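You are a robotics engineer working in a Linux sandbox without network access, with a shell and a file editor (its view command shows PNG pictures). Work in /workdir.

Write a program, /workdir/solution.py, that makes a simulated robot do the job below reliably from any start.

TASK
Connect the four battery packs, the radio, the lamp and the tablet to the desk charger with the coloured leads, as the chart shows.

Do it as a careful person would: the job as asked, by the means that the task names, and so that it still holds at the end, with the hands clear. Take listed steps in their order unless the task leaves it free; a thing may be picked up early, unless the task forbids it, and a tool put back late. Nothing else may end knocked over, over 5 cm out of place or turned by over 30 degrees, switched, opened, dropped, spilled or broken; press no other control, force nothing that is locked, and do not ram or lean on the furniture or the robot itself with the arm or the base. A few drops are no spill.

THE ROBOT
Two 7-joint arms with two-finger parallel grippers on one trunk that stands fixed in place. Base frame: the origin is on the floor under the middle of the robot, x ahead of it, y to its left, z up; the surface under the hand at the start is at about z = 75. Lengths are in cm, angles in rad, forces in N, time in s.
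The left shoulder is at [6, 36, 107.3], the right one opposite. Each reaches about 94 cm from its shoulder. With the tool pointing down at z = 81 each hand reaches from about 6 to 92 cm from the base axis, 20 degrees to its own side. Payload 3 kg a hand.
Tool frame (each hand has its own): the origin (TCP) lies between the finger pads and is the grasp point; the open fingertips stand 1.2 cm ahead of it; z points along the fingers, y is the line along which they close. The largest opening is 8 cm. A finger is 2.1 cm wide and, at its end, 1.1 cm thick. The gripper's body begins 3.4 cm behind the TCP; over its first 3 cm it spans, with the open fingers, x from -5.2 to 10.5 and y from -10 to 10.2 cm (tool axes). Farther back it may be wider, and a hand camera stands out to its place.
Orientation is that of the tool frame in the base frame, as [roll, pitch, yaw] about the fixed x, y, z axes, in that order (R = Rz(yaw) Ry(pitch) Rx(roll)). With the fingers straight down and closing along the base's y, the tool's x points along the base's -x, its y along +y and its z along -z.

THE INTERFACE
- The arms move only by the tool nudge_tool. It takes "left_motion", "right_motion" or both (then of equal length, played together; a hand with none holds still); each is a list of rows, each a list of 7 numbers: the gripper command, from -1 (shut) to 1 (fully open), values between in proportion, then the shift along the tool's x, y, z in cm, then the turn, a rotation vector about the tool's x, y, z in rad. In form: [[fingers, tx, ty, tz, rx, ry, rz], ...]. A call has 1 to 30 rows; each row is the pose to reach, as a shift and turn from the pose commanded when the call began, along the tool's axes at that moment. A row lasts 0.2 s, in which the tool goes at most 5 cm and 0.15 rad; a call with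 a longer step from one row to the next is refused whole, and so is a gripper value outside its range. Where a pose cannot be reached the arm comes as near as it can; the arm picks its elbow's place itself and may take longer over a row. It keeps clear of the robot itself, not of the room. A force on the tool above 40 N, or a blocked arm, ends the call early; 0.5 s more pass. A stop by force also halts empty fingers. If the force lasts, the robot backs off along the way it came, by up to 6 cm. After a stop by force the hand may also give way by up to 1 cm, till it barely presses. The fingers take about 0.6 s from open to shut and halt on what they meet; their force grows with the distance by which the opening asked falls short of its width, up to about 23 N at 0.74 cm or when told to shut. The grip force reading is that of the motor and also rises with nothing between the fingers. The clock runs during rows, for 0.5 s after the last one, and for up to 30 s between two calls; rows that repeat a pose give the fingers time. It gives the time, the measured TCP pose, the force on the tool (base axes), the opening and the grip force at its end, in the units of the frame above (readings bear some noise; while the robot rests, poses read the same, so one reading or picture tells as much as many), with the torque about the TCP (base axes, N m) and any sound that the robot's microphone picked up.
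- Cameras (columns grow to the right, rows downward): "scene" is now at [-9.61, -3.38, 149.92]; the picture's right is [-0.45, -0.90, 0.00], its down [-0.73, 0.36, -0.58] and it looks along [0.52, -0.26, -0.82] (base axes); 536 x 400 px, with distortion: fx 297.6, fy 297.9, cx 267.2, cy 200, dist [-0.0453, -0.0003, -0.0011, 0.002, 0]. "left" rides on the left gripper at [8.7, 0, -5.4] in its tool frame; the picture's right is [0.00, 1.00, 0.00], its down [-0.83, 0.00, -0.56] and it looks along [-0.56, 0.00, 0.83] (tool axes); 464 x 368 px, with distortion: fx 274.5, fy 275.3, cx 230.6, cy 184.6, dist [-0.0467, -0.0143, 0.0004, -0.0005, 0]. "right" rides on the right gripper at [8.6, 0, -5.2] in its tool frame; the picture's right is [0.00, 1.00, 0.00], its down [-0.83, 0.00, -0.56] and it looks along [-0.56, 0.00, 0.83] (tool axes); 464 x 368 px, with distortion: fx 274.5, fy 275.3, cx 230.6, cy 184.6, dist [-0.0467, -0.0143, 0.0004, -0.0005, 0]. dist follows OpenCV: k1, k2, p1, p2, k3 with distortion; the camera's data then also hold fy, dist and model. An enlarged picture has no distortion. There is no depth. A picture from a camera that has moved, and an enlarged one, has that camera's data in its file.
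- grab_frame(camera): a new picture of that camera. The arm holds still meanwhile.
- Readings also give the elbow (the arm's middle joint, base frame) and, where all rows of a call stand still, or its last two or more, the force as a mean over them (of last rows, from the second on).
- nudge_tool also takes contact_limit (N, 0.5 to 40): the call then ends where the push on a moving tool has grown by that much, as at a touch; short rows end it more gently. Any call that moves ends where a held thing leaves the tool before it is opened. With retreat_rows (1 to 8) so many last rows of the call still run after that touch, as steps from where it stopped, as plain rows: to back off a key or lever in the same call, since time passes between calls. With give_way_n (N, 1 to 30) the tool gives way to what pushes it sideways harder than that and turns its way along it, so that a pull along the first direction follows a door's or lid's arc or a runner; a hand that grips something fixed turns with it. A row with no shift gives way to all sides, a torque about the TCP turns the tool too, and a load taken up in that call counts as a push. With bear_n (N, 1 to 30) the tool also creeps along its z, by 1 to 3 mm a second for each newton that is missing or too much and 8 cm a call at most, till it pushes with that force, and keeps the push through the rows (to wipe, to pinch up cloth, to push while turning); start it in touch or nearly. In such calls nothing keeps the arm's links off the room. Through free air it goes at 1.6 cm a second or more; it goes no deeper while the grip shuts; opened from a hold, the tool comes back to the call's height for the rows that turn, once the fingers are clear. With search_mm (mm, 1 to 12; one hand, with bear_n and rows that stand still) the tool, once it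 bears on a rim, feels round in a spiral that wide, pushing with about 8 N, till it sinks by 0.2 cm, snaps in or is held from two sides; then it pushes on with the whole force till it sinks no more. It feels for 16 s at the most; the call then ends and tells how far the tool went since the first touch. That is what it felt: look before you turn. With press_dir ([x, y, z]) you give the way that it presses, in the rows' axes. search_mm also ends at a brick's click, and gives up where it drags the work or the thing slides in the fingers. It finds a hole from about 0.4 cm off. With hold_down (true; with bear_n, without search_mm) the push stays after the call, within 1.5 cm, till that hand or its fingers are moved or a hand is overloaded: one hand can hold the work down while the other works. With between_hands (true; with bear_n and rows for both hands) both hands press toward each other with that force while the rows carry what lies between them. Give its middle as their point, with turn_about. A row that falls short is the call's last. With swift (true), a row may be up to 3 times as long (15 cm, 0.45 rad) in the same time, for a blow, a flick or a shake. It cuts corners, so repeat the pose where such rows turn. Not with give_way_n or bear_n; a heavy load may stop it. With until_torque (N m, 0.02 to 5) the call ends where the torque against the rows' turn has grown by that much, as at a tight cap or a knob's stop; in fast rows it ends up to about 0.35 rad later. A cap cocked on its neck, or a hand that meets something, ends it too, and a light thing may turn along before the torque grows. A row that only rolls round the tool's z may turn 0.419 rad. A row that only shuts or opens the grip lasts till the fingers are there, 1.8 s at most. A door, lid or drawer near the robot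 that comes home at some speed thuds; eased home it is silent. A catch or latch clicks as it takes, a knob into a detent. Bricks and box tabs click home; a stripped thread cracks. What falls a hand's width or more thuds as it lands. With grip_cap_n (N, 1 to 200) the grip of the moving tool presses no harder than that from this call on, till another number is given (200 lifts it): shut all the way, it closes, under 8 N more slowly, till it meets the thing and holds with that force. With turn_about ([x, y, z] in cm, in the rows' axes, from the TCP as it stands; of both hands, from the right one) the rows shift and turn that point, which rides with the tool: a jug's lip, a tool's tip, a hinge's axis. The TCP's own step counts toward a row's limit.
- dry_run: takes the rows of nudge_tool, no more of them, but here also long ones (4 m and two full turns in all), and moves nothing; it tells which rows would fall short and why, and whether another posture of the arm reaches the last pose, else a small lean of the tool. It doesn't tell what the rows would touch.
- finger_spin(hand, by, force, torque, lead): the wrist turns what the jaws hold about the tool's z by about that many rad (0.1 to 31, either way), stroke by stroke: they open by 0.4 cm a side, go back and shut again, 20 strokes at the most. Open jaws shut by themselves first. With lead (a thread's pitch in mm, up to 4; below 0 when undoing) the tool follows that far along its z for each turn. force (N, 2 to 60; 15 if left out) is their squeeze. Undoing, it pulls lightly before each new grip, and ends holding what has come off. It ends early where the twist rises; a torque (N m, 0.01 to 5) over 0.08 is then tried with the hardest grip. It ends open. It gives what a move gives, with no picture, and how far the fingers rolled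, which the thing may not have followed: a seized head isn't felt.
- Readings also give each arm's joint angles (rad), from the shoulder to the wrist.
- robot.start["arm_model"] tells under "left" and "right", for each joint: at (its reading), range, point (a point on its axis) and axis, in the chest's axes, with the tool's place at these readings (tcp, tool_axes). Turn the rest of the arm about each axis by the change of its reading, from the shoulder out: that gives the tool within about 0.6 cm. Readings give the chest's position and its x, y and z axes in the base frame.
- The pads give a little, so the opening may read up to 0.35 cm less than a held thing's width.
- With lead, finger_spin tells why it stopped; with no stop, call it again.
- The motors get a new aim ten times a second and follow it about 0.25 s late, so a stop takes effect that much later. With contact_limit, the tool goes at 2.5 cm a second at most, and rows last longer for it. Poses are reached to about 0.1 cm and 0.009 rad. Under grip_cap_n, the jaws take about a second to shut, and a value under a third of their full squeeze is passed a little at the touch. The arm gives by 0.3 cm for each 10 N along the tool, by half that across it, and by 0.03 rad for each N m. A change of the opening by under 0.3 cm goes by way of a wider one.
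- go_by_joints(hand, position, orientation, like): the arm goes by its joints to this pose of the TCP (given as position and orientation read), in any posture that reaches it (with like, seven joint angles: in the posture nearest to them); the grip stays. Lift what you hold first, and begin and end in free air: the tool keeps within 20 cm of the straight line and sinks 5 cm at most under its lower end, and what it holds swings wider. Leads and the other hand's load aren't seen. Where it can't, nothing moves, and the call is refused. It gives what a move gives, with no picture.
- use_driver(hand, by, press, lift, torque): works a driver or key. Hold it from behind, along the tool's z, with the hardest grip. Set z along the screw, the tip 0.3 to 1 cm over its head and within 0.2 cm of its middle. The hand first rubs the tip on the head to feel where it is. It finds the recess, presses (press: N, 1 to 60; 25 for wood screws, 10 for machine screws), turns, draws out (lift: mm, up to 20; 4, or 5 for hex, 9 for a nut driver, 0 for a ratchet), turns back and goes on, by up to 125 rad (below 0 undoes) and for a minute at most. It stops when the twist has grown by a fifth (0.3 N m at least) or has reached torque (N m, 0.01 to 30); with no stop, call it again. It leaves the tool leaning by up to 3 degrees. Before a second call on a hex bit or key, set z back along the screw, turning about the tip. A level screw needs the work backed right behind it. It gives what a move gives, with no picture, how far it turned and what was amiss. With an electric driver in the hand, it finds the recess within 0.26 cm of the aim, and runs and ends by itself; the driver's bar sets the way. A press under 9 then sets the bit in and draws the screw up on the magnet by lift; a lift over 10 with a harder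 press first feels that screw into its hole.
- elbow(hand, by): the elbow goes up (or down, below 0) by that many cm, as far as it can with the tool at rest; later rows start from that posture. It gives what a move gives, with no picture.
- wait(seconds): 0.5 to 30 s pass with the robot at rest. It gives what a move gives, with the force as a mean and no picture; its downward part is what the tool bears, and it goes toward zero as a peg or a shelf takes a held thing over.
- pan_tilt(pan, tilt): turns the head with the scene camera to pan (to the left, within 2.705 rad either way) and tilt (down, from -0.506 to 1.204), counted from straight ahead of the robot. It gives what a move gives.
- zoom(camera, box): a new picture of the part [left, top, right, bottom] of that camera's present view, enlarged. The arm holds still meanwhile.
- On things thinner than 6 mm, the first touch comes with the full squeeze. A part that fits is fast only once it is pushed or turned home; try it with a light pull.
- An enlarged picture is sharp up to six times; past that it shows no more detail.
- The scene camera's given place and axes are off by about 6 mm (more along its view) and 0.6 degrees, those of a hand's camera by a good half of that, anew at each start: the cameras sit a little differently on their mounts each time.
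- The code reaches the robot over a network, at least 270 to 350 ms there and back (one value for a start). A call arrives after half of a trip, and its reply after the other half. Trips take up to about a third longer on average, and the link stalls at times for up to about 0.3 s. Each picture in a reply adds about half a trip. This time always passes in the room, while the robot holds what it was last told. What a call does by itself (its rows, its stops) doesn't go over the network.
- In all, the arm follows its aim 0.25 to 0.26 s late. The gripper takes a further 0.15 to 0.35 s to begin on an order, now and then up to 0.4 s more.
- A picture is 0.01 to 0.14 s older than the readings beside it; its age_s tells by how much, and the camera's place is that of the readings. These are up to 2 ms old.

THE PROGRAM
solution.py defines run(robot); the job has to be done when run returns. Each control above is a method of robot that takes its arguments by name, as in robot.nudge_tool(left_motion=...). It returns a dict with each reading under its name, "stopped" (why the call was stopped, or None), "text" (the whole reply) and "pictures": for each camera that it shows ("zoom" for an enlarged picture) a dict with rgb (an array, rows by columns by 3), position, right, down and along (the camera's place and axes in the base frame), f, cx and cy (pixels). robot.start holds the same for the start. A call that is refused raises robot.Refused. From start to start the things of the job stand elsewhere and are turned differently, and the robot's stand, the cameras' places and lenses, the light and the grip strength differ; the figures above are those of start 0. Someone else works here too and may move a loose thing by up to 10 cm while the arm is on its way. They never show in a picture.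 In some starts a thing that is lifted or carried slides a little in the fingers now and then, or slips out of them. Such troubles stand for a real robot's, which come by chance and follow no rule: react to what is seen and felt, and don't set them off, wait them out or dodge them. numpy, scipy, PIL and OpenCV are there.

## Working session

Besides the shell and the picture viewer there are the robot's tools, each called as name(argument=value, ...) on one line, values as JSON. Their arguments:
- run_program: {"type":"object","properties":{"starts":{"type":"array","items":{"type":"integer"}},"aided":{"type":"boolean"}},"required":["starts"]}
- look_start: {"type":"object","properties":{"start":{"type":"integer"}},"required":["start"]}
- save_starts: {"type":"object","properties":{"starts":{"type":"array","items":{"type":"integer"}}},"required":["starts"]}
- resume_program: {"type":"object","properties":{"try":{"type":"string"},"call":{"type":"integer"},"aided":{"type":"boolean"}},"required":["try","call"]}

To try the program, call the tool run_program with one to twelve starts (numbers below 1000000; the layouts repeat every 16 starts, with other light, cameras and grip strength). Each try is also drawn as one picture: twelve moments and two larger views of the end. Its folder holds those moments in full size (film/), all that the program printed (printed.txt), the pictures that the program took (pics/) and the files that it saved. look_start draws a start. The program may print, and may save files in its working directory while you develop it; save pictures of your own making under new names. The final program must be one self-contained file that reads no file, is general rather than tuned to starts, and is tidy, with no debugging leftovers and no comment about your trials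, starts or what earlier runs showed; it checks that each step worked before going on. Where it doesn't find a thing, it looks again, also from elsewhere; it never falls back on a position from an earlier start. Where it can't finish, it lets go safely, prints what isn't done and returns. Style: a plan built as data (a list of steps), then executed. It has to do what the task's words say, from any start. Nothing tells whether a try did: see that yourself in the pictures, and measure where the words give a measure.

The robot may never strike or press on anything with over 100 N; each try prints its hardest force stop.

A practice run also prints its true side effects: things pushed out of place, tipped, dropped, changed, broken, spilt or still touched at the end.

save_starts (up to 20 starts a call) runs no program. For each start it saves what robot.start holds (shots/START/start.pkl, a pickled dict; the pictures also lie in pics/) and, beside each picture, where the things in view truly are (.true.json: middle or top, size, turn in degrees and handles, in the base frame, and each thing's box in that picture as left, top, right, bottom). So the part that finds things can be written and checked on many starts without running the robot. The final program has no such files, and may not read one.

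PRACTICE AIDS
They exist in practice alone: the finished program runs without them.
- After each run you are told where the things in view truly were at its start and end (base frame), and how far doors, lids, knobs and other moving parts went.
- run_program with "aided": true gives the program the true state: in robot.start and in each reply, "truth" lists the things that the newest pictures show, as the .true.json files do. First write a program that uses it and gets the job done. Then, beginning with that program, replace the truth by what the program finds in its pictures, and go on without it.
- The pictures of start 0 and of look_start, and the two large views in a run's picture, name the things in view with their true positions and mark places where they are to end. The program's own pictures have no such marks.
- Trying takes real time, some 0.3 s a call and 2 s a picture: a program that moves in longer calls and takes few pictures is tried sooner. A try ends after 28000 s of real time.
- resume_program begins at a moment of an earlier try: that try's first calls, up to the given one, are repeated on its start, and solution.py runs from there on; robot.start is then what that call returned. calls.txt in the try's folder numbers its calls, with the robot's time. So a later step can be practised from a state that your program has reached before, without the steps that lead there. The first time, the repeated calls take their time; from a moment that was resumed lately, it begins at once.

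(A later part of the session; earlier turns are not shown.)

```bash
cd /workdir && cat src/00_head.py src/02_const.py src/04_poses.py src/05_arm.py src/06_hand.py
```

```text
"""Connects the packs, the radio, the lamp and the tablet to the desk charger, as the chart shows.

The right hand's camera finds the sockets, reads the chart and finds the plugs. The plan is a list of
steps, one for each plug. Lengths are in cm, angles in rad, and places are in the base frame.
"""

import contextlib
import functools
import itertools
import re
from collections import namedtuple

import cv2
import numpy as np
from scipy import ndimage
from scipy.optimize import least_squares
from scipy.sparse.csgraph import dijkstra
from scipy.spatial import cKDTree
from scipy.spatial.transform import Rotation
import pickle, time, traceback, sys  #DBG
np.set_printoptions(precision=2, suppress=True, linewidth=200)  #DBG
PICS = []; LIMIT = 2600  #DBG
def log(*a):  #DBG
    with open("log.txt", "a") as f: print(*a, file=f)  #DBG
def keep(name, thing):  #DBG
    with open(name + ".pkl", "wb") as f: pickle.dump(thing, f)  #DBG
def log_picture(v):  #DBG
    PICS.append(({k: x for k, x in v.picture.items() if k != "rgb"}, v.mount, v.hidden)); keep("pics", PICS)  #DBG
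    log("    PIC", len(PICS) - 1, traceback.extract_stack()[-3].name)  #DBG
def log_move(h, options):  #DBG
    r = h.reply; s = h.side; h.calls = getattr(h, "calls", 0) + 1  #DBG
    who = [f.name for f in traceback.extract_stack()[:-2] if f.name not in ("move", "shift", "play", "follow", "travel", "<genexpr>", "grip")][-1]  #DBG
    if r["time_s"] > LIMIT: log("ABORT"); raise SystemExit  #DBG
    extra = [l[:200] for l in r["text"].split("\n") if not l.startswith(("left_", "right_", "chest", "head ", "head_", "time_s", "stopped in", "stops so")) and "allow a turn" not in l]  #DBG
    e = Rotation.from_matrix(h.rotation @ np.diag([-1., 1, -1])).as_euler("ZXY") * [1, -1, -1]  #DBG
    log(f"    {r['time_s']:.0f}s {who}", h.position, e, "err", h.position - h.aim[0], "F", h.force.round(1).tolist(), "w", h.width, "q", np.round(r[s + "_joint angles"], 1).tolist(), (r["stopped"] or "")[:110], extra or "")  #DBG
PORTS = ("port 1", "port 2", "port 3", "port 4", "port A", "port B", "port C")
DEVICES = ("pack 1", "pack 2", "pack 3", "pack 4", "radio", "lamp", "tablet")
PLUG_FOR = {**dict.fromkeys(PORTS[:4] + DEVICES[:4], "round"),
            **dict.fromkeys(PORTS[4:], "flat"), **dict.fromkeys(DEVICES[4:], "small")}
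TABLE = 75.0
FORWARD, LEFT, UP = np.eye(3)


class Trouble(Exception):
    """Something didn't work out as it should."""


class Awkward(Trouble):
    """The arm has no safe way to a pose."""
# ---------------------------------------------------------------- poses

CAMERA_IN_TOOL = np.array([8.65, 0.0, -5.3])
CAMERA_AXES_IN_TOOL = np.array([[0, 1, 0], [-0.827, 0, -0.5625], [-0.5625, 0, 0.827]]).T
PAD_HALF_WIDTH, PAD_REACH, FINGER_THICKNESS = 1.05, 1.2, 1.2


def grid(xs, ys, zs):
    """All points with these coordinates; an argument that is a single number gives no axis."""
    return np.squeeze(np.stack(np.meshgrid(xs, ys, zs, indexing="ij"), -1))


def turning(axis, angle):
    """The rotation matrices for these angles about a coordinate axis."""
    matrix = np.zeros(np.shape(angle) + (3, 3))
    first, second = (axis + 1) % 3, (axis + 2) % 3
    matrix[..., axis, axis] = 1
    matrix[..., first, first] = matrix[..., second, second] = np.cos(angle)
    matrix[..., second, first], matrix[..., first, second] = np.sin(angle), -np.sin(angle)
    return matrix


def attitude(yaw=0.0, pitch=0.0, roll=0.0):
    """Fingers down, pointing forward by `pitch` and to the right by `roll`, the camera facing `yaw`."""
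    return turning(2, yaw) @ turning(0, -roll) @ turning(1, np.pi - pitch)


def heading(yaw):
    return np.stack([np.cos(yaw), np.sin(yaw), np.zeros_like(yaw)], -1)


def angle_between(first, second):
    return Rotation.from_matrix(first.T @ second).magnitude()


def poses_along(start, waypoints, step):
    """Poses on straight lines through waypoints, each a position or a (position, rotation) pair."""
    poses = [start]
    for waypoint in waypoints:
        origin, axes = poses[-1]
        end, rotation = waypoint if isinstance(waypoint, tuple) else (waypoint, axes)
        shift, turn = np.asarray(end, float) - origin, Rotation.from_matrix(axes.T @ rotation).as_rotvec()
        count = int(max(1, np.ceil(np.linalg.norm(shift) / step), np.ceil(np.linalg.norm(turn) / 0.1)))
        poses += [(origin + shift * k, axes @ Rotation.from_rotvec(turn * k).as_matrix())
                  for k in np.arange(1, count + 1) / count]
    return poses[1:]


def pose_to_see(target, distance, rotation):
    """The hand's pose from which its camera has the target in the picture's middle."""
    return target - rotation @ (CAMERA_IN_TOOL + distance * CAMERA_AXES_IN_TOOL[:, 2]), rotation
# ---------------------------------------------------------------- arm

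JOINT_MARGINS = np.array([0.6, 0.5, 0.6, 0.2, 0.45, 0.35, 0.45])
EASY_POSTURE, WRIST = np.array([0.8, 0.3, -0.8, 2.3, 0.4, 0.8, -0.3]), 5
SWING_STEP, SWING_STEPS = 0.15, 24


class Arm:
    """Foresees the arm's postures, many at once; like the robot, it moves the joints as little as it can."""

    def __init__(self, start, side):
        model, chest = start["arm_model"][side], np.array(start["chest axes"], float)
        self.zero, self.ends = np.array(model["at"], float), np.array(model["range"], float)
        self.points = np.array([*model["point"], model["tcp"]], float) @ chest + start["chest position"]
        self.axes, self.tool = np.array(model["axis"], float) @ chest, (np.array(model["tool_axes"], float) @ chest).T
        self.ends[WRIST, 0] = 0.0  # the hand would flip over if the wrist passed through straight
        self.wall = -np.inf

    def frames(self, postures):
        """The joints' points and axes, and the tool's position and rotation."""
        point, rotation = np.tile(self.points[0], (len(postures), 1)), np.tile(np.eye(3), (len(postures), 1, 1))
        points, axes = [], []
        for link, axis, angle in zip(np.diff(self.points, axis=0), self.axes, (postures - self.zero).T[..., None, None]):
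            points.append(point)
            axes.append(rotation @ axis)
            cross = np.cross(np.eye(3), axis)
            rotation = rotation @ (np.eye(3) + np.sin(angle) * cross + (1 - np.cos(angle)) * cross @ cross)
            point = point + rotation @ link
        return np.stack(points, 1), np.stack(axes, 1), point, rotation @ self.tool

    def toward(self, postures, position, rotation, drift=0.0):
        """One step of the joints toward a pose; `drift` is followed as far as it leaves the tool at rest."""
        points, axes, tool, tool_axes = self.frames(postures)
        rates = np.concatenate([np.cross(axes, tool[:, None] - points) / 30, axes], -1)
        error = np.c_[(position - tool) / 30, np.cross(tool_axes, rotation, axis=-2).sum(-1) / 2]
        error -= ((drift + np.zeros_like(postures))[:, None] @ rates)[:, 0]
        step = rates @ np.linalg.solve(rates.transpose(0, 2, 1) @ rates + 1e-5 * np.eye(6), error[..., None])
        return postures + drift + np.clip(step[..., 0], -0.5, 0.5)

    def track(self, postures, poses):
        """The postures along the poses."""
        way = []
        for pose in poses:
            postures = self.toward(self.toward(postures, *pose), *pose)
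            way.append(postures)
        return np.array(way)

    def slack(self, postures):
        """1 or more for a posture well clear of the wall, the trunk and the joints' ends, 0 where it meets one."""
        flat = postures.reshape(-1, 7)
        points, axes = self.frames(flat)[:2]
        wrist = points[:, 5] + np.multiply.outer((-1, 7), axes[:, 5])
        return np.min([(points[:, 3, 1] - 6 * np.abs(axes[:, 3, 1]) - 7 - self.wall) / 6,
                       (wrist[..., 1].min(0) - 7 - self.wall) / 3,
                       (np.linalg.norm((wrist - points[:, 0])[..., :2], axis=-1).min(0) - 21) / 5,
                       (np.minimum(flat - self.ends[:, 0], self.ends[:, 1] - flat) / JOINT_MARGINS).min(1)],
                      0).reshape(postures.shape[:-1])

    def swings(self, posture):
        """The postures with the same pose of the tool, in a row with this one in its middle."""
        points, axes, tool, tool_axes = self.frames(posture[None])
        free = np.linalg.svd(np.c_[np.cross(axes[0], tool - points[0]), axes[0]])[0][:, -1]
        rows, drift = [np.array([posture, posture])], np.array([-free, free])
        for _ in range(SWING_STEPS):
            drift = SWING_STEP * drift / np.linalg.norm(drift, axis=1, keepdims=True)
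            rows.append(self.toward(self.toward(rows[-1], tool, tool_axes, drift), tool, tool_axes))
            drift = rows[-1] - rows[-2]
        rows = np.array(rows)
        return np.r_[rows[:0:-1, 0], rows[:, 1]]

    def best_swing(self, posture, poses):
        """The postures by which to swing the elbow before going through the poses, and the least slack on the way."""
        slack = self.slack(self.track(posture[None], poses)).min()
        if slack > 1:
            return [], slack
        row = self.swings(posture)
        there = self.slack(row)
        there = np.where(there >= min(0.5, there[SWING_STEPS] - 0.05), np.inf, there - 0.5)
        there = np.r_[np.minimum.accumulate(there[SWING_STEPS::-1])[:0:-1], np.minimum.accumulate(there[SWING_STEPS:])]
        slack = np.minimum(there, ndimage.minimum_filter(self.slack(self.track(row, poses)).min(0), 3))
        steps = np.arange(len(row)) - SWING_STEPS
        best = np.argmax(np.minimum(slack, 1.3) - 0.012 * np.abs(steps) + 0.1 * (steps == 0))
        count = int(np.ceil(abs(steps[best]) / 3))
        return row[np.linspace(SWING_STEPS, best, count + 1)[1:].round().astype(int)], slack[best]

    def easy_posture(self, pose, near):
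        """A posture with slack for this pose, not farther than need be from another one."""
        start = [part[0] for part in self.frames(EASY_POSTURE[None])[2:]]
        row = self.swings(self.track(EASY_POSTURE[None], poses_along(start, [pose], 3.0))[-1, 0])
        return row[np.argmax(np.minimum(self.slack(row), 1) - 0.1 * np.linalg.norm(row - near, axis=1))]
# ---------------------------------------------------------------- hand

class Hand:
    """One arm, moved by poses in the base frame."""

    def __init__(self, robot, side):
        self.robot, self.side, self.arm = robot, side, Arm(robot.start, side)
        self.mount = np.zeros(6)
        self.take(robot.start)
        self.aim = self.position, self.rotation
        self.opening = self.width if self.width > 2 else 0.0
        self.sounds, self.heard_pop = [], False

    def take(self, reply):
        self.reply = reply
        self.position = np.array(reply[self.side + "_position"], float)
        self.rotation = Rotation.from_euler("xyz", reply[self.side + "_orientation"]).as_matrix()
        self.width = reply[self.side + "_grip_width"]
        self.force = np.array(reply[self.side + "_contact_force"], float)
        self.joints = np.array(reply[self.side + "_joint angles"], float)

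    def order(self, control, **arguments):
        try:
            self.take(control(**arguments))
        except self.robot.Refused as refusal:
            raise Awkward(str(refusal)) from refusal

    def play(self, poses, **options):
        """One call through the given poses; true if it ran to its end."""
        start, axes = self.aim
        rows = [[min(1.0, self.opening / 4 - 1), *map(float, axes.T @ (position - start)),
                 *map(float, Rotation.from_matrix(axes.T @ rotation).as_rotvec())] for position, rotation in poses]
        self.order(self.robot.nudge_tool, **{self.side + "_motion": rows}, **options)
        self.sounds += re.findall(r"\w+", " ".join(re.findall(r"heard: (.*)", self.reply["text"])))
        self.heard_pop |= "pop" in self.sounds
        self.aim = poses[-1]
        log_move(self, options)  #DBG
        astray = np.linalg.norm(self.position - self.aim[0]) > 0.6 or angle_between(self.rotation, self.aim[1]) > 0.05
        if self.reply["stopped"] or astray or "search_mm" in options:
            self.aim = self.position, self.rotation
        return not (self.reply["stopped"] or astray)

    def follow(self, poses, opening=None, rest=1, **options):
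        """Goes through the poses and stays at the last one for `rest` rows; true if it got there."""
        if opening is not None:
            self.opening = float(opening)
        poses = poses + poses[-1:] * rest
        self.sounds = []
        return all(self.play(poses[first:first + 30], **options) for first in range(0, len(poses), 30))

    def move(self, *waypoints, step=3.0, **options):
        return self.follow(poses_along(self.aim, waypoints, step), **options)

    def reach(self, clear, *waypoints, step=3.0, then=(), **options):
        """Moves to `clear` and on through the waypoints; at `clear` it swings the elbow if they, or `then`, call for it."""
        first = poses_along(self.aim, [clear], step)
        poses = poses_along(first[-1], waypoints, step)
        swing, slack = self.arm.best_swing(self.arm.track(self.joints[None], first)[-1, 0], poses + poses_along(poses[-1], then, 3.0))
        if len(swing) or slack < 1: log("    swing", len(swing), round(float(slack), 2), poses[-1][0])  #DBG
        if slack < 0.2:
            raise Awkward("the arm can't get there clear of the wall and of itself")
        if len(swing):
            if not self.follow(first, **options):
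                return False
            for posture in swing:
                self.go_by_joints(self.aim, posture)
            first = []
        return self.follow(first + poses, **options)

    def go_by_joints(self, pose, posture):
        self.order(self.robot.go_by_joints, hand=self.side, position=pose[0].tolist(), like=posture.tolist(),
                   orientation=Rotation.from_matrix(pose[1]).as_euler("xyz").tolist())
        log_move(self, {})  #DBG
        self.aim = (self.position, self.rotation) if self.reply["stopped"] else pose

    def shift(self, by, **options):
        return self.move(self.aim[0] + np.asarray(by, float), **options)

    def settle(self, goal=None, **options):
        """Makes up for the little that the hand is off the pose it was sent to, while going on to `goal` if given."""
        (position, rotation), self.aim = self.aim, (self.position, self.rotation)
        return self.move((position if goal is None else goal, rotation), rest=2, **options)

    def grip(self, opening):
        self.move(self.aim[0], opening=opening, rest=4)

    def fingers(self):
        """The corners of both pads and both fingers' shanks, in the base frame."""
        inner = self.width / 2
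        pad = grid([-1.1, 1.1], [inner, inner + 1.45], [-1.3, 1.25]).reshape(-1, 3)
        shank = np.r_[grid([-1.1, 1.1], [inner + 0.5, inner + 1.5], 0).reshape(-1, 3),
                      grid([-1.3, 1.3], [inner + 0.5, inner + 4.2], -3.5).reshape(-1, 3)]
        return [self.position + (part * (1, side, 1)) @ self.rotation.T for part in (pad, shank) for side in (1, -1)]

    def picture(self, target=None, span=None):
        """A picture from the hand's camera: all of it, or enlarged to `span` cm around a target."""
        if target is None:
            picture = self.robot.grab_frame(camera=self.side)["pictures"][self.side]
        else:
            lens = self.robot.start["pictures"][self.side]
            size = np.array(lens["rgb"].shape[1::-1], float)
            seen = ((target - self.position) @ self.rotation - CAMERA_IN_TOOL) @ CAMERA_AXES_IN_TOOL
            half = size / 2 * np.clip(span * lens["f"] / seen[2] / size[0], 1 / 6, 1)
            middle = np.clip(seen[:2] / seen[2] * lens["f"] + (lens["cx"], lens["cy"]), half, size - half)
            box = [int(edge) for edge in (*(middle - half), *(middle + half))]
            picture = self.robot.zoom(camera=self.side, box=box)["pictures"]["zoom"]
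        view = View(picture, self.mount, self.fingers())
        log_picture(view)  #DBG
        return view
```

```bash
cd /workdir && cat src/50_job.py
```

```text
# ---------------------------------------------------------------- the work

# where the sockets are looked at from: place along the row from the packs' middle, yaw, pitch, roll
STATIONS = ((0, 0, -0.1, 0), (-2, 0.5, 0.4, -0.25), (1, -0.2, 0.35, 0), (-10, -0.6, 0.1, 0.2), (-20, 0, 0.45, 0),
            (-23, 0.7, 0.1, -0.2), (-30, -0.7, 0.1, 0.25), (-42, -0.3, 0.35, 0.1), (-38, 0.3, 0.3, 0.2),
            (-50, -0.1, 0.4, 0.15), (-52, -0.6, 0.1, 0), (-54, -0.3, 0.2, 0.25))
MORE_STATIONS = ((-54, -0.2, 0.45, 0.25), (-46, 0, 0.2, 0.1), (-36, -0.2, 0.45, 0), (-26, 0.2, 0.3, 0),
                 (-16, -0.2, 0.3, 0), (-4, 0, 0.45, 0), (1, 0.2, 0.3, -0.1))
OVERVIEWS = ((42, -15, 112), (50, 0, 114), (36, 0, 110), (55, -15, 116))
HOVER, CARRY_HEIGHT, FREEING_LIFT, TOW_PULL, SNAG_FORCE = 4.5, 8.0, 17.0, 14.0, 2.2
UPRIGHT = attitude(0, -0.1)


class Blocked(Trouble):
    """No grasp reaches the plug where it lies."""


class Askew(Trouble):
    """The plug stands on its side."""


class Lost(Trouble):
    """The plug isn't in any picture."""


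def within_reach(position, rotation):
    """The pose, drawn toward the shoulder if the arm would be stretched."""
    toward = (SHOULDER - position) * (1, 1, 0)
    return position + toward / np.linalg.norm(toward) * 1.2 * max(0, 2.5 - spare_reach(position, rotation)), rotation


class Worker:
    """Does the steps of the plan with the right hand."""

    def __init__(self, robot):
        self.robot, self.hand = robot, Hand(robot, "right")
        self.desk = self.tint = self.held = None
        self.colour_of, self.partner, self.order = {}, {}, ()

    # ---- getting to know the desk

    def make_room(self):
        """Takes the left hand out of the way."""
        left = Hand(self.robot, "left")
        left.move((np.array([38, left.position[1], 110]), attitude()), [30, 48, 108], step=4)

    def survey(self):
        """Finds the sockets and reads the chart."""
        for place in OVERVIEWS:
            self.hand.move((place, attitude()))
            packs = find_packs(self.hand.picture())
            if packs is not None and self.find_sockets(packs):
                return self.read_chart()
        raise Trouble("the sockets weren't found")

    def find_sockets(self, packs):
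        hand, views = self.hand, []
        face, middle, height = packs + SOCKET_HEIGHT * UP
        hand.arm.wall = middle - WALL_BESIDE_PACKS
        hand.reach(hand.aim, (np.array([face - 14, middle - 4, height + 20]), attitude(0, 0.2)))
        for stations in (STATIONS, MORE_STATIONS):
            for along, *angles in stations:
                target = np.array([face, middle + along, height])
                pose = within_reach(*pose_to_see(target - 1.4 * UP, 19, attitude(*angles)))
                with contextlib.suppress(Awkward):
                    hand.reach(hand.aim, pose, then=[(pose[0] + 4 * LEFT, UPRIGHT)])
                    views.append(hand.picture(target, 22))
            for band, scatter in ((2.0, 1.5), (1.0, 0.4), (1.0, 0.25)):
                sightings = [s for view in views
                             for s in spot_sockets(view, face, (middle - 66, middle + 10), (height - band, height + band))]
                groups = group_sightings(sightings, scatter) if sightings else []
                if len(groups) < 6:
                    break
                hand.mount, places = calibrate(groups, hand.mount)
                face, _, height = np.median(places, 0)
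                for view in views:
                    view.set_mount(hand.mount)
            else:
                sockets = name_sockets(groups, places)
                if sockets:
                    self.desk = Desk(sockets)
                    hand.arm.wall = self.desk.wall
                    log("DESK", hand.mount, self.desk.face, self.desk.top, places.T); keep("desk", (hand.mount, sockets))  #DBG
                    return True
        hand.shift(15 * UP)
        return False

    def read_chart(self):
        for back, aside, pitch in ((30, 0, 0.5), (28, 6, 0.45), (32, -6, 0.55), (34, -12, 0.5), (34, 12, 0.5), (24, 0, 0.35)):
            middle = self.desk.sockets["port A"] + (18, aside - 1, 15)
            self.travel(middle + (-back, 0, 22), attitude(0, pitch), opening=8)
            chart = read_chart(self.hand.picture(middle, 54), middle)
            log("CHART", chart)  #DBG
            if chart:
                for colour, (port, device) in chart.items():
                    self.colour_of.update({port: colour, device: colour})
                    self.partner.update({port: device, device: port})
                    self.desk.expect_loop(colour, (port, device))
                return
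        raise Trouble("the chart couldn't be read")

    # ---- moving and looking

    def upright(self, position):
        """A pose near this place, in the open and with the wrist well bent, from which the arm can go anywhere."""
        x, y, z = position
        x = np.clip(x, SHOULDER[0] + 28, self.desk.face - 13)
        return self.desk.off_the_wall(np.array([x, y, max(z, self.desk.top + CARRY_HEIGHT)]), UPRIGHT)

    def travel(self, position, rotation, step=3.0, then=(), **options):
        """Up, across and down again, clear of the devices and the wall; true if the hand got there."""
        hand = self.hand
        rise = self.desk.top + CARRY_HEIGHT - hand.aim[0][2]
        if rise > 1 and options.get("opening", 0) > hand.opening:
            hand.shift(rise * UP, step=1.0, rest=0)
        if angle_between(hand.aim[1], UPRIGHT) > 0.3 or hand.arm.slack(hand.joints) < 0.3:
            try:
                if not self.cross(self.upright(hand.aim[0]), step=step, **options):
                    return False
            except Awkward:
                self.unwind()
        then = [*then, self.upright(position)]
        try:
            return self.cross((position, rotation), step=step, then=then, **options)
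        except Awkward:
            return (self.cross(self.upright(position), step=step, **options)
                    and self.cross((position, rotation), step=step, then=then, **options))

    def cross(self, goal, step, **options):
        hand, desk = self.hand, self.desk
        for z in desk.top + CARRY_HEIGHT + np.arange(0, 19, 3):
            ends = [(np.array([*at[:2], max(at[2], z)]), turned) for at, turned in (hand.aim, goal)]
            across = [desk.off_the_wall(*pose) for pose in ends[:1] + poses_along(ends[0], ends[1:], step - 0.5)]
            if desk.room(*map(np.array, zip(*across)), np.full(len(across), hand.width)).min() > 0.8:
                break
        return hand.reach(*across, goal, step=step, **options)

    def unwind(self):
        """Rises, and goes by the joints to an easy posture from one that leads nowhere."""
        hand, desk = self.hand, self.desk
        log("UNWIND")  #DBG
        x, y, _ = self.upright(hand.aim[0])[0]
        hand.move(np.array([x, y, desk.top + 18]), step=2.0)
        pose = desk.off_the_wall(np.array([desk.face - 15, y, desk.top + 18]), UPRIGHT, 5.0)
        hand.go_by_joints(pose, hand.arm.easy_posture(pose, hand.joints))

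    def look(self, target=None, span=None, ignored=None):
        """A picture with its colours sorted, but not within the `ignored` hulls: the devices and their plugs."""
        view, desk = self.hand.picture(target, span), self.desk
        view.hidden += desk.shapes() + [plug.corners(0.2) for plug in desk.plugged.values()] if ignored is None else ignored
        table = desk.table[::5, ::5]
        if self.tint is None:
            shade, seen = view.sample(table)
            self.tint = np.median(shade[seen], 0)
            log("TINT", self.tint); keep("tint", self.tint)  #DBG
        return view.sort_colours(self.tint, table)

    def look_down(self, place, height, span=None):
        """A picture of the table around a place, from nearly straight above."""
        desk, rotation = self.desk, attitude(0, -0.25)
        eye = np.array([min(place[0] - 0.2 * height, desk.face - 12), place[1], desk.top + height])
        self.travel(*desk.off_the_wall(*within_reach(eye - rotation @ CAMERA_IN_TOOL, rotation)), opening=8)
        view = self.look(place if span else None, span)
        desk.note_leads(view)
        return view

    def sockets_for(self, colour):
        return [socket for socket, its in self.colour_of.items() if its == colour]

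    def loose(self, colour):
        """The sockets that still wait for a plug of this colour."""
        return [socket for socket in self.sockets_for(colour) if socket not in self.desk.plugged]

    def leads_before(self, colour):
        """The sockets of each lead that is connected before this one."""
        return [self.sockets_for(other) for other in COLOURS if other not in self.order[self.order.index(colour):]]

    def in_the_way(self, socket, leads):
        """How far the plug for this socket, or its cable near it, lies within the loops of these leads."""
        if socket not in self.desk.lying:
            return -np.inf
        return self.desk.intrusion(leads, np.array([self.desk.lying[socket].point(along) for along in (0.5, -4, -8)])).max()

    def connected(self):
        """The sockets of each lead that is plugged in at both ends."""
        return [self.sockets_for(colour) for colour in COLOURS if not self.loose(colour)]

    def open_leads(self):
        return [colour for colour in COLOURS if self.loose(colour)]

    def note_plugs(self, colour, spotted):
        """Keeps where the loose plugs of a lead lie; gives the sockets whose plugs were among the spotted."""
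        sockets = self.loose(colour)
        plugs = best_plugs(spotted, [PLUG_FOR[socket] for socket in sockets])

        def strayed(order):
            return sum(np.linalg.norm(plug.middle - self.desk.lying[socket].middle)
                       for socket, plug in zip(sockets, order) if plug and socket in self.desk.lying)

        if PLUG_FOR[sockets[0]] == "round":
            plugs = min(itertools.permutations(plugs), key=strayed)
        found = {socket: plug for socket, plug in zip(sockets, plugs) if plug}
        self.desk.lying.update(found)
        log("  found", found)  #DBG
        return list(found)

    def scan(self, colours, closer=False):
        """Looks over the whole table for the loose plugs of these leads."""
        desk = self.desk
        height, rows, count = (24, (-8, -21), 4) if closer else (30, (-15.5,), 3)
        places = grid(desk.face + np.array(rows), np.linspace(desk.wall + 14, desk.edge - 14, count), desk.top).reshape(-1, 3)
        if abs(places[-1, 1] - self.hand.position[1]) < abs(places[0, 1] - self.hand.position[1]):
            places = places[::-1]
        return self.look_for(colours, places, height)

    def look_for(self, colours, places, height):
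        """Looks down at these places for the loose plugs of these leads; gives the sockets whose plugs were seen."""
        desk, spotted = self.desk, {colour: [] for colour in colours}
        for place in places:
            with contextlib.suppress(Awkward):
                view = self.look_down(place, height)
                for colour in colours:
                    kinds = [PLUG_FOR[socket] for socket in self.loose(colour)]
                    spotted[colour] += spot_plugs(view, colour, kinds, desk.table[:, desk.around(place, 21)[1]])
        return [socket for colour in colours for socket in self.note_plugs(colour, spotted[colour])]

    def find_plugs(self):
        """Finds all loose plugs, with a closer look if one is missing."""
        colours = self.open_leads()
        if len(self.scan(colours)) < sum(len(self.loose(colour)) for colour in colours):
            self.scan(colours, closer=True)

    def locate(self, socket):
        """The plug for this socket in a fresh picture from above, and that picture."""
        colour, desk = self.colour_of[socket], self.desk
        kinds = [PLUG_FOR[its] for its in self.loose(colour)]
        for closer in (None, False, True):
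            if closer is not None and socket not in self.scan([colour], closer):
                continue
            for _ in range(2 if socket in self.desk.lying else 0):
                place = self.desk.lying[socket].middle
                view = self.look_down(place, 24, 26)
                if socket not in self.note_plugs(colour, spot_plugs(view, colour, kinds, desk.table[desk.around(place, 14)])):
                    break
                if np.linalg.norm(self.desk.lying[socket].middle - place) < 5:
                    return self.desk.lying[socket], view
        raise Lost("its plug wasn't found")

    # ---- handling a plug

    def pick(self, socket, goal, misses):
        """Takes the plug for this socket from the table, in a grip that suits the `goal` socket if there is one."""
        hand, desk = self.hand, self.desk
        plug, above = self.locate(socket)
        grasp = plan_grasp(desk, plug, goal, misses)
        if grasp is None:
            raise Blocked("the plug lies out of the hand's reach")
        self.hover(grasp)
        views = [above, self.look(plug.middle, 9)]
        lying, leaning = (fit_plug(plug, views, spread) for spread in (LYING, LEANING))
        closer = leaning if leaning.match > lying.match + 0.04 else lying
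        log("    second look", lying, leaning)  #DBG
        if closer.match < 0.4:
            raise Trouble("the plug isn't where it was seen")
        if closer.match > 0.7:
            plug, grasp = closer, plan_grasp(desk, closer, goal, misses) or grasp
        on_edge = plug.kind == "round" and abs(leaning.roll) > 0.3
        if not self.close_on(grasp, plug.width, 0.37 if on_edge else 0.0):
            if plug.kind != "round" and abs(hand.width + 0.08 - plug.height) < 0.15:
                self.turn_over(socket, plug, misses)
                raise Askew("the plug stands on its side")
            hand.grip(max(hand.width, plug.width) + 1)
            raise Trouble("the fingers don't hold it alone")
        held = plug.seen_from(hand.position, hand.rotation)
        along = held.axes[:, 0] * (1, 0, 1) / np.hypot(*held.axes[::2, 0])
        self.held = held.at(held.point(-1.4) * (1, 0, 1) + 1.4 * along, np.c_[along, LEFT, np.cross(along, LEFT)])
        self.held.spin = np.pi / 4 * (hand.width > plug.width + 0.1)
        back = max(0, plug.point(plug.tip)[0] - (desk.face - 4))
        hand.move(hand.aim[0] + 1.3 * UP, hand.aim[0] + (-back, 0, 1.8), step=0.5, rest=0, contact_limit=SNAG_FORCE)
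        if self.in_the_way(socket, self.connected()) > 1:
            self.free_lead(socket)

    def turn_over(self, socket, plug, attempt):
        """Gets a plug that the fingers hold on its side to lie flat: takes the twist out of its cable, or tips it over."""
        hand, anchor = self.hand, self.anchor(socket)
        if anchor is None or attempt % 3 == 2:
            return self.topple(plug, (-1) ** attempt)
        log("UNTWIST")  #DBG
        self.held = plug.seen_from(hand.position, hand.rotation)
        hand.shift(1.8 * UP, step=0.5, rest=0, contact_limit=SNAG_FORCE)
< truncated lines 291-302 >
...nd, step=0.4, contact_limit=SNAG_FORCE)

    def free_lead(self, socket):
        """Lifts the held plug high, so that its lead slips out from under others, unless it is plugged in."""
        hand, desk = self.hand, self.desk
        if self.anchor(socket) is None:
            log("FREE")  #DBG
            low = self.upright(hand.aim[0] + 4 * FORWARD)
            if self.travel(*low, step=2.0, contact_limit=SNAG_FORCE):
                tip_up = attitude(0, np.clip(self.held_pitch() + 0.1, 0, 0.45))
                tilted = desk.off_the_wall(low[0] + 2 * UP, tip_up)
                with contextlib.suppress(Awkward):
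                    hand.reach(low, tilted, low[0] + FREEING_LIFT * UP, step=2.0, contact_limit=SNAG_FORCE)
                    hand.move(tilted, low, step=1.5)

    def hover(self, grasp, then=()):
        if not self.travel(grasp.position + HOVER * UP, grasp.rotation, opening=grasp.opening, then=[grasp.position, *then]):
            raise Trouble("the hand didn't get over the plug")

    def close_on(self, grasp, width, excess=0.1):
        """Comes down around a plug or cable of that width and shuts the fingers; true if they hold just that."""
        hand = self.hand
        hand.move((grasp.position + HOVER * UP, grasp.rotation), grasp.position + 1.5 * UP, opening=grasp.opening, step=1.2, rest=2)
        if hand.settle(grasp.position, step=0.2, contact_limit=2.5) and abs(hand.position[2] - grasp.position[2]) > 0.05:
            hand.settle(contact_limit=2.5)
        log("    touch off", hand.position - grasp.position)  #DBG
        if hand.position[2] > grasp.position[2] + 0.45:
            raise Trouble("something is under the fingers")
        slant = abs(hand.rotation[2, 1])
        while hand.opening > width + 2.2 or slant > 0.05 and hand.opening > width + 0.31:
            narrower = max(width + 0.3, hand.opening - 1.6)
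            hand.shift(-UP * (hand.opening - narrower) / 2 * slant, opening=narrower, rest=1, contact_limit=6)
        hand.grip(0)
        return -0.27 < hand.width - width < excess

    def drag_out(self, socket, misses):
        """Draws a plug that the fingers can't get at into the open by its cable."""
        hand, desk, plug = self.hand, self.desk, self.desk.lying[socket]
        self.look_down(plug.point(-7), 30)
        drag = plan_drag(desk, plug, self.anchor(socket), misses - 1)
        if drag is None:
            raise Trouble("its cable is out of the hand's reach")
        grasp, poses, drawn = drag
        self.hover(grasp, then=poses[-1:])
        if not self.close_on(grasp._replace(position=grasp.position - 0.07 * UP), 2 * CABLE_RADIUS):
            self.let_go(hand.width + 1)
            raise Trouble("the fingers don't hold its cable alone")
        if hand.follow(poses, contact_limit=SNAG_FORCE):
            desk.lying[socket] = drawn
        hand.shift(-0.8 * UP, step=0.3, contact_limit=2.5)
        self.let_go(1.2)

    def anchor(self, socket):
        """Where the other end of this socket's lead is plugged in, or None."""
        partner = self.desk.plugged.get(self.partner[socket])
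        return partner.middle if partner else None

    def carry(self, socket, position, rotation):
        """Brings the held plug there; if its cable catches, goes back, frees the lead and tries once more."""
        start = self.hand.aim
        for last_try in (False, True):
            arrived = self.travel(position, rotation, step=2.0, contact_limit=SNAG_FORCE)
            self.check_hold()
            if arrived:
                return
            log("CAUGHT")  #DBG
            self.travel(*self.upright(start[0]), step=2.0, contact_limit=SNAG_FORCE)
            if not last_try:
                self.free_lead(socket)
        raise Trouble("the lead or the hand caught on something")

    def check_hold(self):
        if self.hand.width < self.held.width - 0.4:
            raise Trouble("the plug slipped out")
        if self.hand.width > self.held.width + self.held.spin / 2 + 0.1:
            raise Trouble("something is caught beside the plug")

    def tow(self, socket, other):
        """Draws the lead's other plug into the open by the held one."""
        desk, start = self.desk, other.middle
        side = 1 if start[1] < (desk.wall + desk.edge) / 2 else -1
        back = min(start[0] - max(desk.face - 31, SHOULDER[0] + 28), CABLE_LENGTH)
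        across = np.sqrt((CABLE_LENGTH + 3 + TOW_PULL) ** 2 - back ** 2)
        goal = np.array([start[0] - back, np.clip(start[1] + side * across, desk.wall + 13, desk.edge), desk.top + CARRY_HEIGHT])
        self.carry(socket, goal, attitude(0, 0.1))
        toward = (goal - start) * (1, 1, 0)
        distance = np.linalg.norm(toward)
        return other.at(other.front + toward / distance * max(0, distance - CABLE_LENGTH - 3), other.axes)

    def examine(self, socket, least_patch):
        """Sees how the plug sits in the fingers, with the table behind it."""
        hand, desk = self.hand, self.desk
        place = np.array([desk.face - 13, desk.sockets[socket][1], desk.top + CARRY_HEIGHT])
        self.carry(socket, *desk.off_the_wall(place, UPRIGHT))
        self.held.spin *= hand.width > self.held.width + 0.1
        expected = self.held.carried_by(hand.position, hand.rotation)
        seen = fit_plug(expected, [self.look(expected.middle, 6, [])], HELD)
        log("    held", expected, "->", seen, "by", expected.axes.T @ (seen.front - expected.front))  #DBG
        if seen.match < 0.6:
            raise Trouble("the plug isn't seen between the fingers")
        self.held = seen.seen_from(hand.position, hand.rotation)
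        log("    patch", round(patch(self.held), 2), "lean", desk.way_in(self.held, socket))  #DBG
        if patch(self.held) < least_patch or desk.way_in(self.held, socket) is None:
            raise Trouble("the plug needs a better grip")

    def held_pitch(self):
        """The hand's pitch at which the held plug is level."""
        return np.arctan2(self.held.axes[2, 0], -self.held.axes[0, 0])

    def push_in(self, socket):
        """Pushes the held plug into the socket; true if it snapped in, else it is drawn back."""
        hand, desk, held = self.hand, self.desk, self.held
        axes = level(*LEANS[desk.way_in(held, socket)])
        ready = held.hand_pose(desk.sockets[socket] - held.tip * axes[:, 0] - (0.9, 0, 0.05), axes)
        hand.reach(hand.aim, desk.off_the_wall(ready[0] + (-3, 0, 1), ready[1]), step=1.5, rest=0,
                   then=[ready, ready[0] + 2 * FORWARD, self.upright(ready[0])])
        if not hand.move(ready, step=0.6, rest=2, contact_limit=5):
            hand.shift(-3 * FORWARD, step=0.4)
            return False
        hand.settle()
        self.check_hold()
        hand.shift((held.tip + 1.8) * FORWARD, step=0.15, contact_limit=16)
        log("    pushed", hand.sounds, held.carried_by(hand.position, hand.rotation).front - desk.sockets[socket])  #DBG
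        if "snap" not in hand.sounds:
            self.check_hold()
            hand.move(hand.aim[0], rest=1, bear_n=18, search_mm=3, press_dir=[float(v) for v in FORWARD @ hand.rotation])
            log("    searched", hand.sounds, held.carried_by(hand.position, hand.rotation).front - desk.sockets[socket])  #DBG
        if "snap" in hand.sounds:
            return True
        hand.shift(-3 * FORWARD, step=0.4)
        return False

    def let_go(self, opening, way=UP):
        """Opens the fingers and draws them off what they held."""
        self.hand.grip(opening)
        self.held = None
        self.hand.shift(2.2 * way, step=0.5, rest=0)

    def put_down(self, socket, near=None):
        """Lays the held plug on a free part of the table, near the hand or near a given place."""
        hand, desk, held = self.hand, self.desk, self.held
        if hand.width > held.height - 0.3:
            spot = desk.free_spot(held.colour, hand.position if near is None else near, self.anchor(socket)) - 0.7 * FORWARD
            pitch = np.clip(self.held_pitch(), 0, 0.45)
            with contextlib.suppress(Awkward):
                self.travel(spot + (tip_depth(pitch) + 2.5) * UP, attitude(0, pitch), step=2.0, contact_limit=SNAG_FORCE, then=[spot])
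        self.lower(socket)

    def lower(self, socket):
        """Sets the held plug on the table under the hand."""
        hand = self.hand
        lowest = finger_points(hand.position, hand.rotation, hand.width)[:, 2].min()
        hand.shift((self.desk.top + 0.1 - lowest) * UP, step=0.3, contact_limit=2.5)
        self.desk.lying[socket] = self.held.carried_by(hand.position, hand.rotation)
        self.let_go(self.held.width + 0.8)

    def slide_back(self, socket):
        """Takes the held plug low over the table to a place outside the loops that come before its own."""
        hand, desk = self.hand, self.desk
        others = [plug for its, plug in self.desk.lying.items() if its != socket]
        spot = desk.parking_spot(self.desk.lying[socket], self.leads_before(self.held.colour), others)
        log("    spot", spot, "from", self.desk.lying[socket].middle)  #DBG
        pitch = np.clip(self.held_pitch(), 0, 0.45)
        goal = spot - 0.7 * FORWARD + (tip_depth(pitch) + 1.8) * UP, attitude(0, pitch)
        way = [desk.off_the_wall(*pose, 0.6) for pose in poses_along(hand.aim, [goal], 1.0)]
        arrived = hand.reach(hand.aim, *way, step=1.5, contact_limit=SNAG_FORCE)
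        self.check_hold()
        if not arrived:
            raise Trouble("the lead or the hand caught on something")
        self.lower(socket)

    def seat(self, socket):
        """Puts the held plug into the socket and lets go of it."""
        desk, colour = self.desk, self.held.colour
        for least_patch in (WEAK_PATCH, FIRM_PATCH):
            self.examine(socket, least_patch)
            if self.push_in(socket):
                desk.plugged[socket] = self.held.at(desk.sockets[socket], np.eye(3))
                del desk.lying[socket]
                if not self.loose(colour):
                    desk.leads[colour] = desk.loops[colour].copy()
                log("DONE", socket)  #DBG
                return self.let_go(self.held.width + 0.3, -self.hand.rotation[:, 2])
        raise Trouble("the plug didn't snap in")

    def with_plug(self, socket, goal, action, tries):
        """Takes the plug for this socket and acts with it; after a trouble it tries again in another way."""
        misses = 0
        for _ in range(tries):
            log("STEP", action.__name__, socket, self.colour_of[socket], "misses", misses)  #DBG
            try:
                self.pick(socket, goal, misses)
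                return action(socket)
            except Lost:
                raise
            except Trouble as trouble:
                log("TROUBLE", trouble)  #DBG
                last = trouble
            misses = 0 if self.held else misses + 1
            if self.held:
                self.put_down(socket)
            elif isinstance(last, Blocked) or misses % 2 == 0 and not isinstance(last, Askew):
                try:
                    self.drag_out(socket, misses)
                except Trouble as trouble:
                    log("TROUBLE in drag", trouble)  #DBG
                    last = trouble
        raise last

    def deliver(self, socket):
        """Seats the held plug, after towing the lead's other end out if the hand couldn't get at that."""
        desk, partner = self.desk, self.partner[socket]
        other = desk.lying.get(partner)
        if other and not plan_grasp(desk, left_lying(other, desk.sockets[socket]), partner):
            if other.middle[1] < desk.wall + 20 or not plan_drag(desk, other, desk.sockets[socket]):
                with contextlib.suppress(Awkward):
                    self.desk.lying[partner] = self.tow(socket, other)
        self.seat(socket)

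    # ---- the steps

    def plug_in(self, socket):
        """Brings the right plug to this socket and pushes it home."""
        self.with_plug(socket, socket, self.deliver, tries=6)

    def park(self, socket):
        """Takes the plug for this socket out of the way of the leads that come before its own."""
        self.with_plug(socket, None, self.slide_back, tries=3)

    def make_way(self, socket):
        """Parks the plugs that have come to lie where the loop of this socket's lead will be."""
        desk, colour = self.desk, self.colour_of[socket]
        lead, later = self.sockets_for(colour), [other for other in self.order[self.order.index(colour) + 1:] if self.loose(other)]
        middle = np.array([desk.face - 14, np.mean([desk.sockets[its][1] for its in lead]), desk.top])
        for its in self.look_for(later, [middle], 30) if later else ():
            if self.in_the_way(its, [lead]) > 1.5:
                log("MAKE WAY", its, round(float(self.in_the_way(its, [lead])), 1))  #DBG
                with contextlib.suppress(Trouble):
                    self.park(its)

    def inspect(self):
        """Looks at every plug in its socket, from more sides if in doubt; one that isn't there counts as loose again."""
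        desk, self.hand.heard_pop = self.desk, False
        for group in (DEVICES[:4], PORTS[:4], PORTS[4:], DEVICES[4:6], DEVICES[6:]):
            doubts = {socket: 1.0 for socket in group if socket in desk.plugged}
            for offset, pitch in (((1.5, 0, 13), -0.25), ((3, 0, 16), 0.1), ((0, 3, 21), 0.0)):
                with contextlib.suppress(Awkward):
                    if doubts:
                        middle = np.mean([desk.plugged[socket].middle for socket in doubts], 0)
                        self.travel(*desk.off_the_wall(*within_reach(middle + offset, attitude(0, pitch))), opening=8)
                        view = self.look(middle, 18, desk.shapes())
                        doubts = {socket: doubt - self.looks_home(socket, view) for socket, doubt in doubts.items()}
                        doubts = {socket: doubt for socket, doubt in doubts.items() if doubt > 0}
            for socket in doubts:
                del desk.plugged[socket]

    def looks_home(self, socket, view):
        """1 if the picture shows the plug right in its socket, 0.5 if it shows it about there, else 0."""
        seen = fit_plug(self.desk.plugged[socket], [view], SEATED)
        inward, aside, _ = seen.front - self.desk.sockets[socket]
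        log("CHECK", socket, seen, seen.front - self.desk.sockets[socket])  #DBG
        return (seen.match > 0.33 and inward > -0.4) * (1.0 if inward > -0.25 and abs(aside) < 0.2 else 0.5)

    def withdraw(self):
        """Takes the hand away from the work, empty."""
        if self.held:
            self.put_down(next(s for s in self.loose(self.held.colour) if PLUG_FOR[s] == self.held.kind))
        if self.desk:
            try:
                self.travel(self.desk.sockets["port A"] + (-20, 0, 26), attitude(), opening=8)
            except Awkward:
                self.hand.shift(10 * UP)
```

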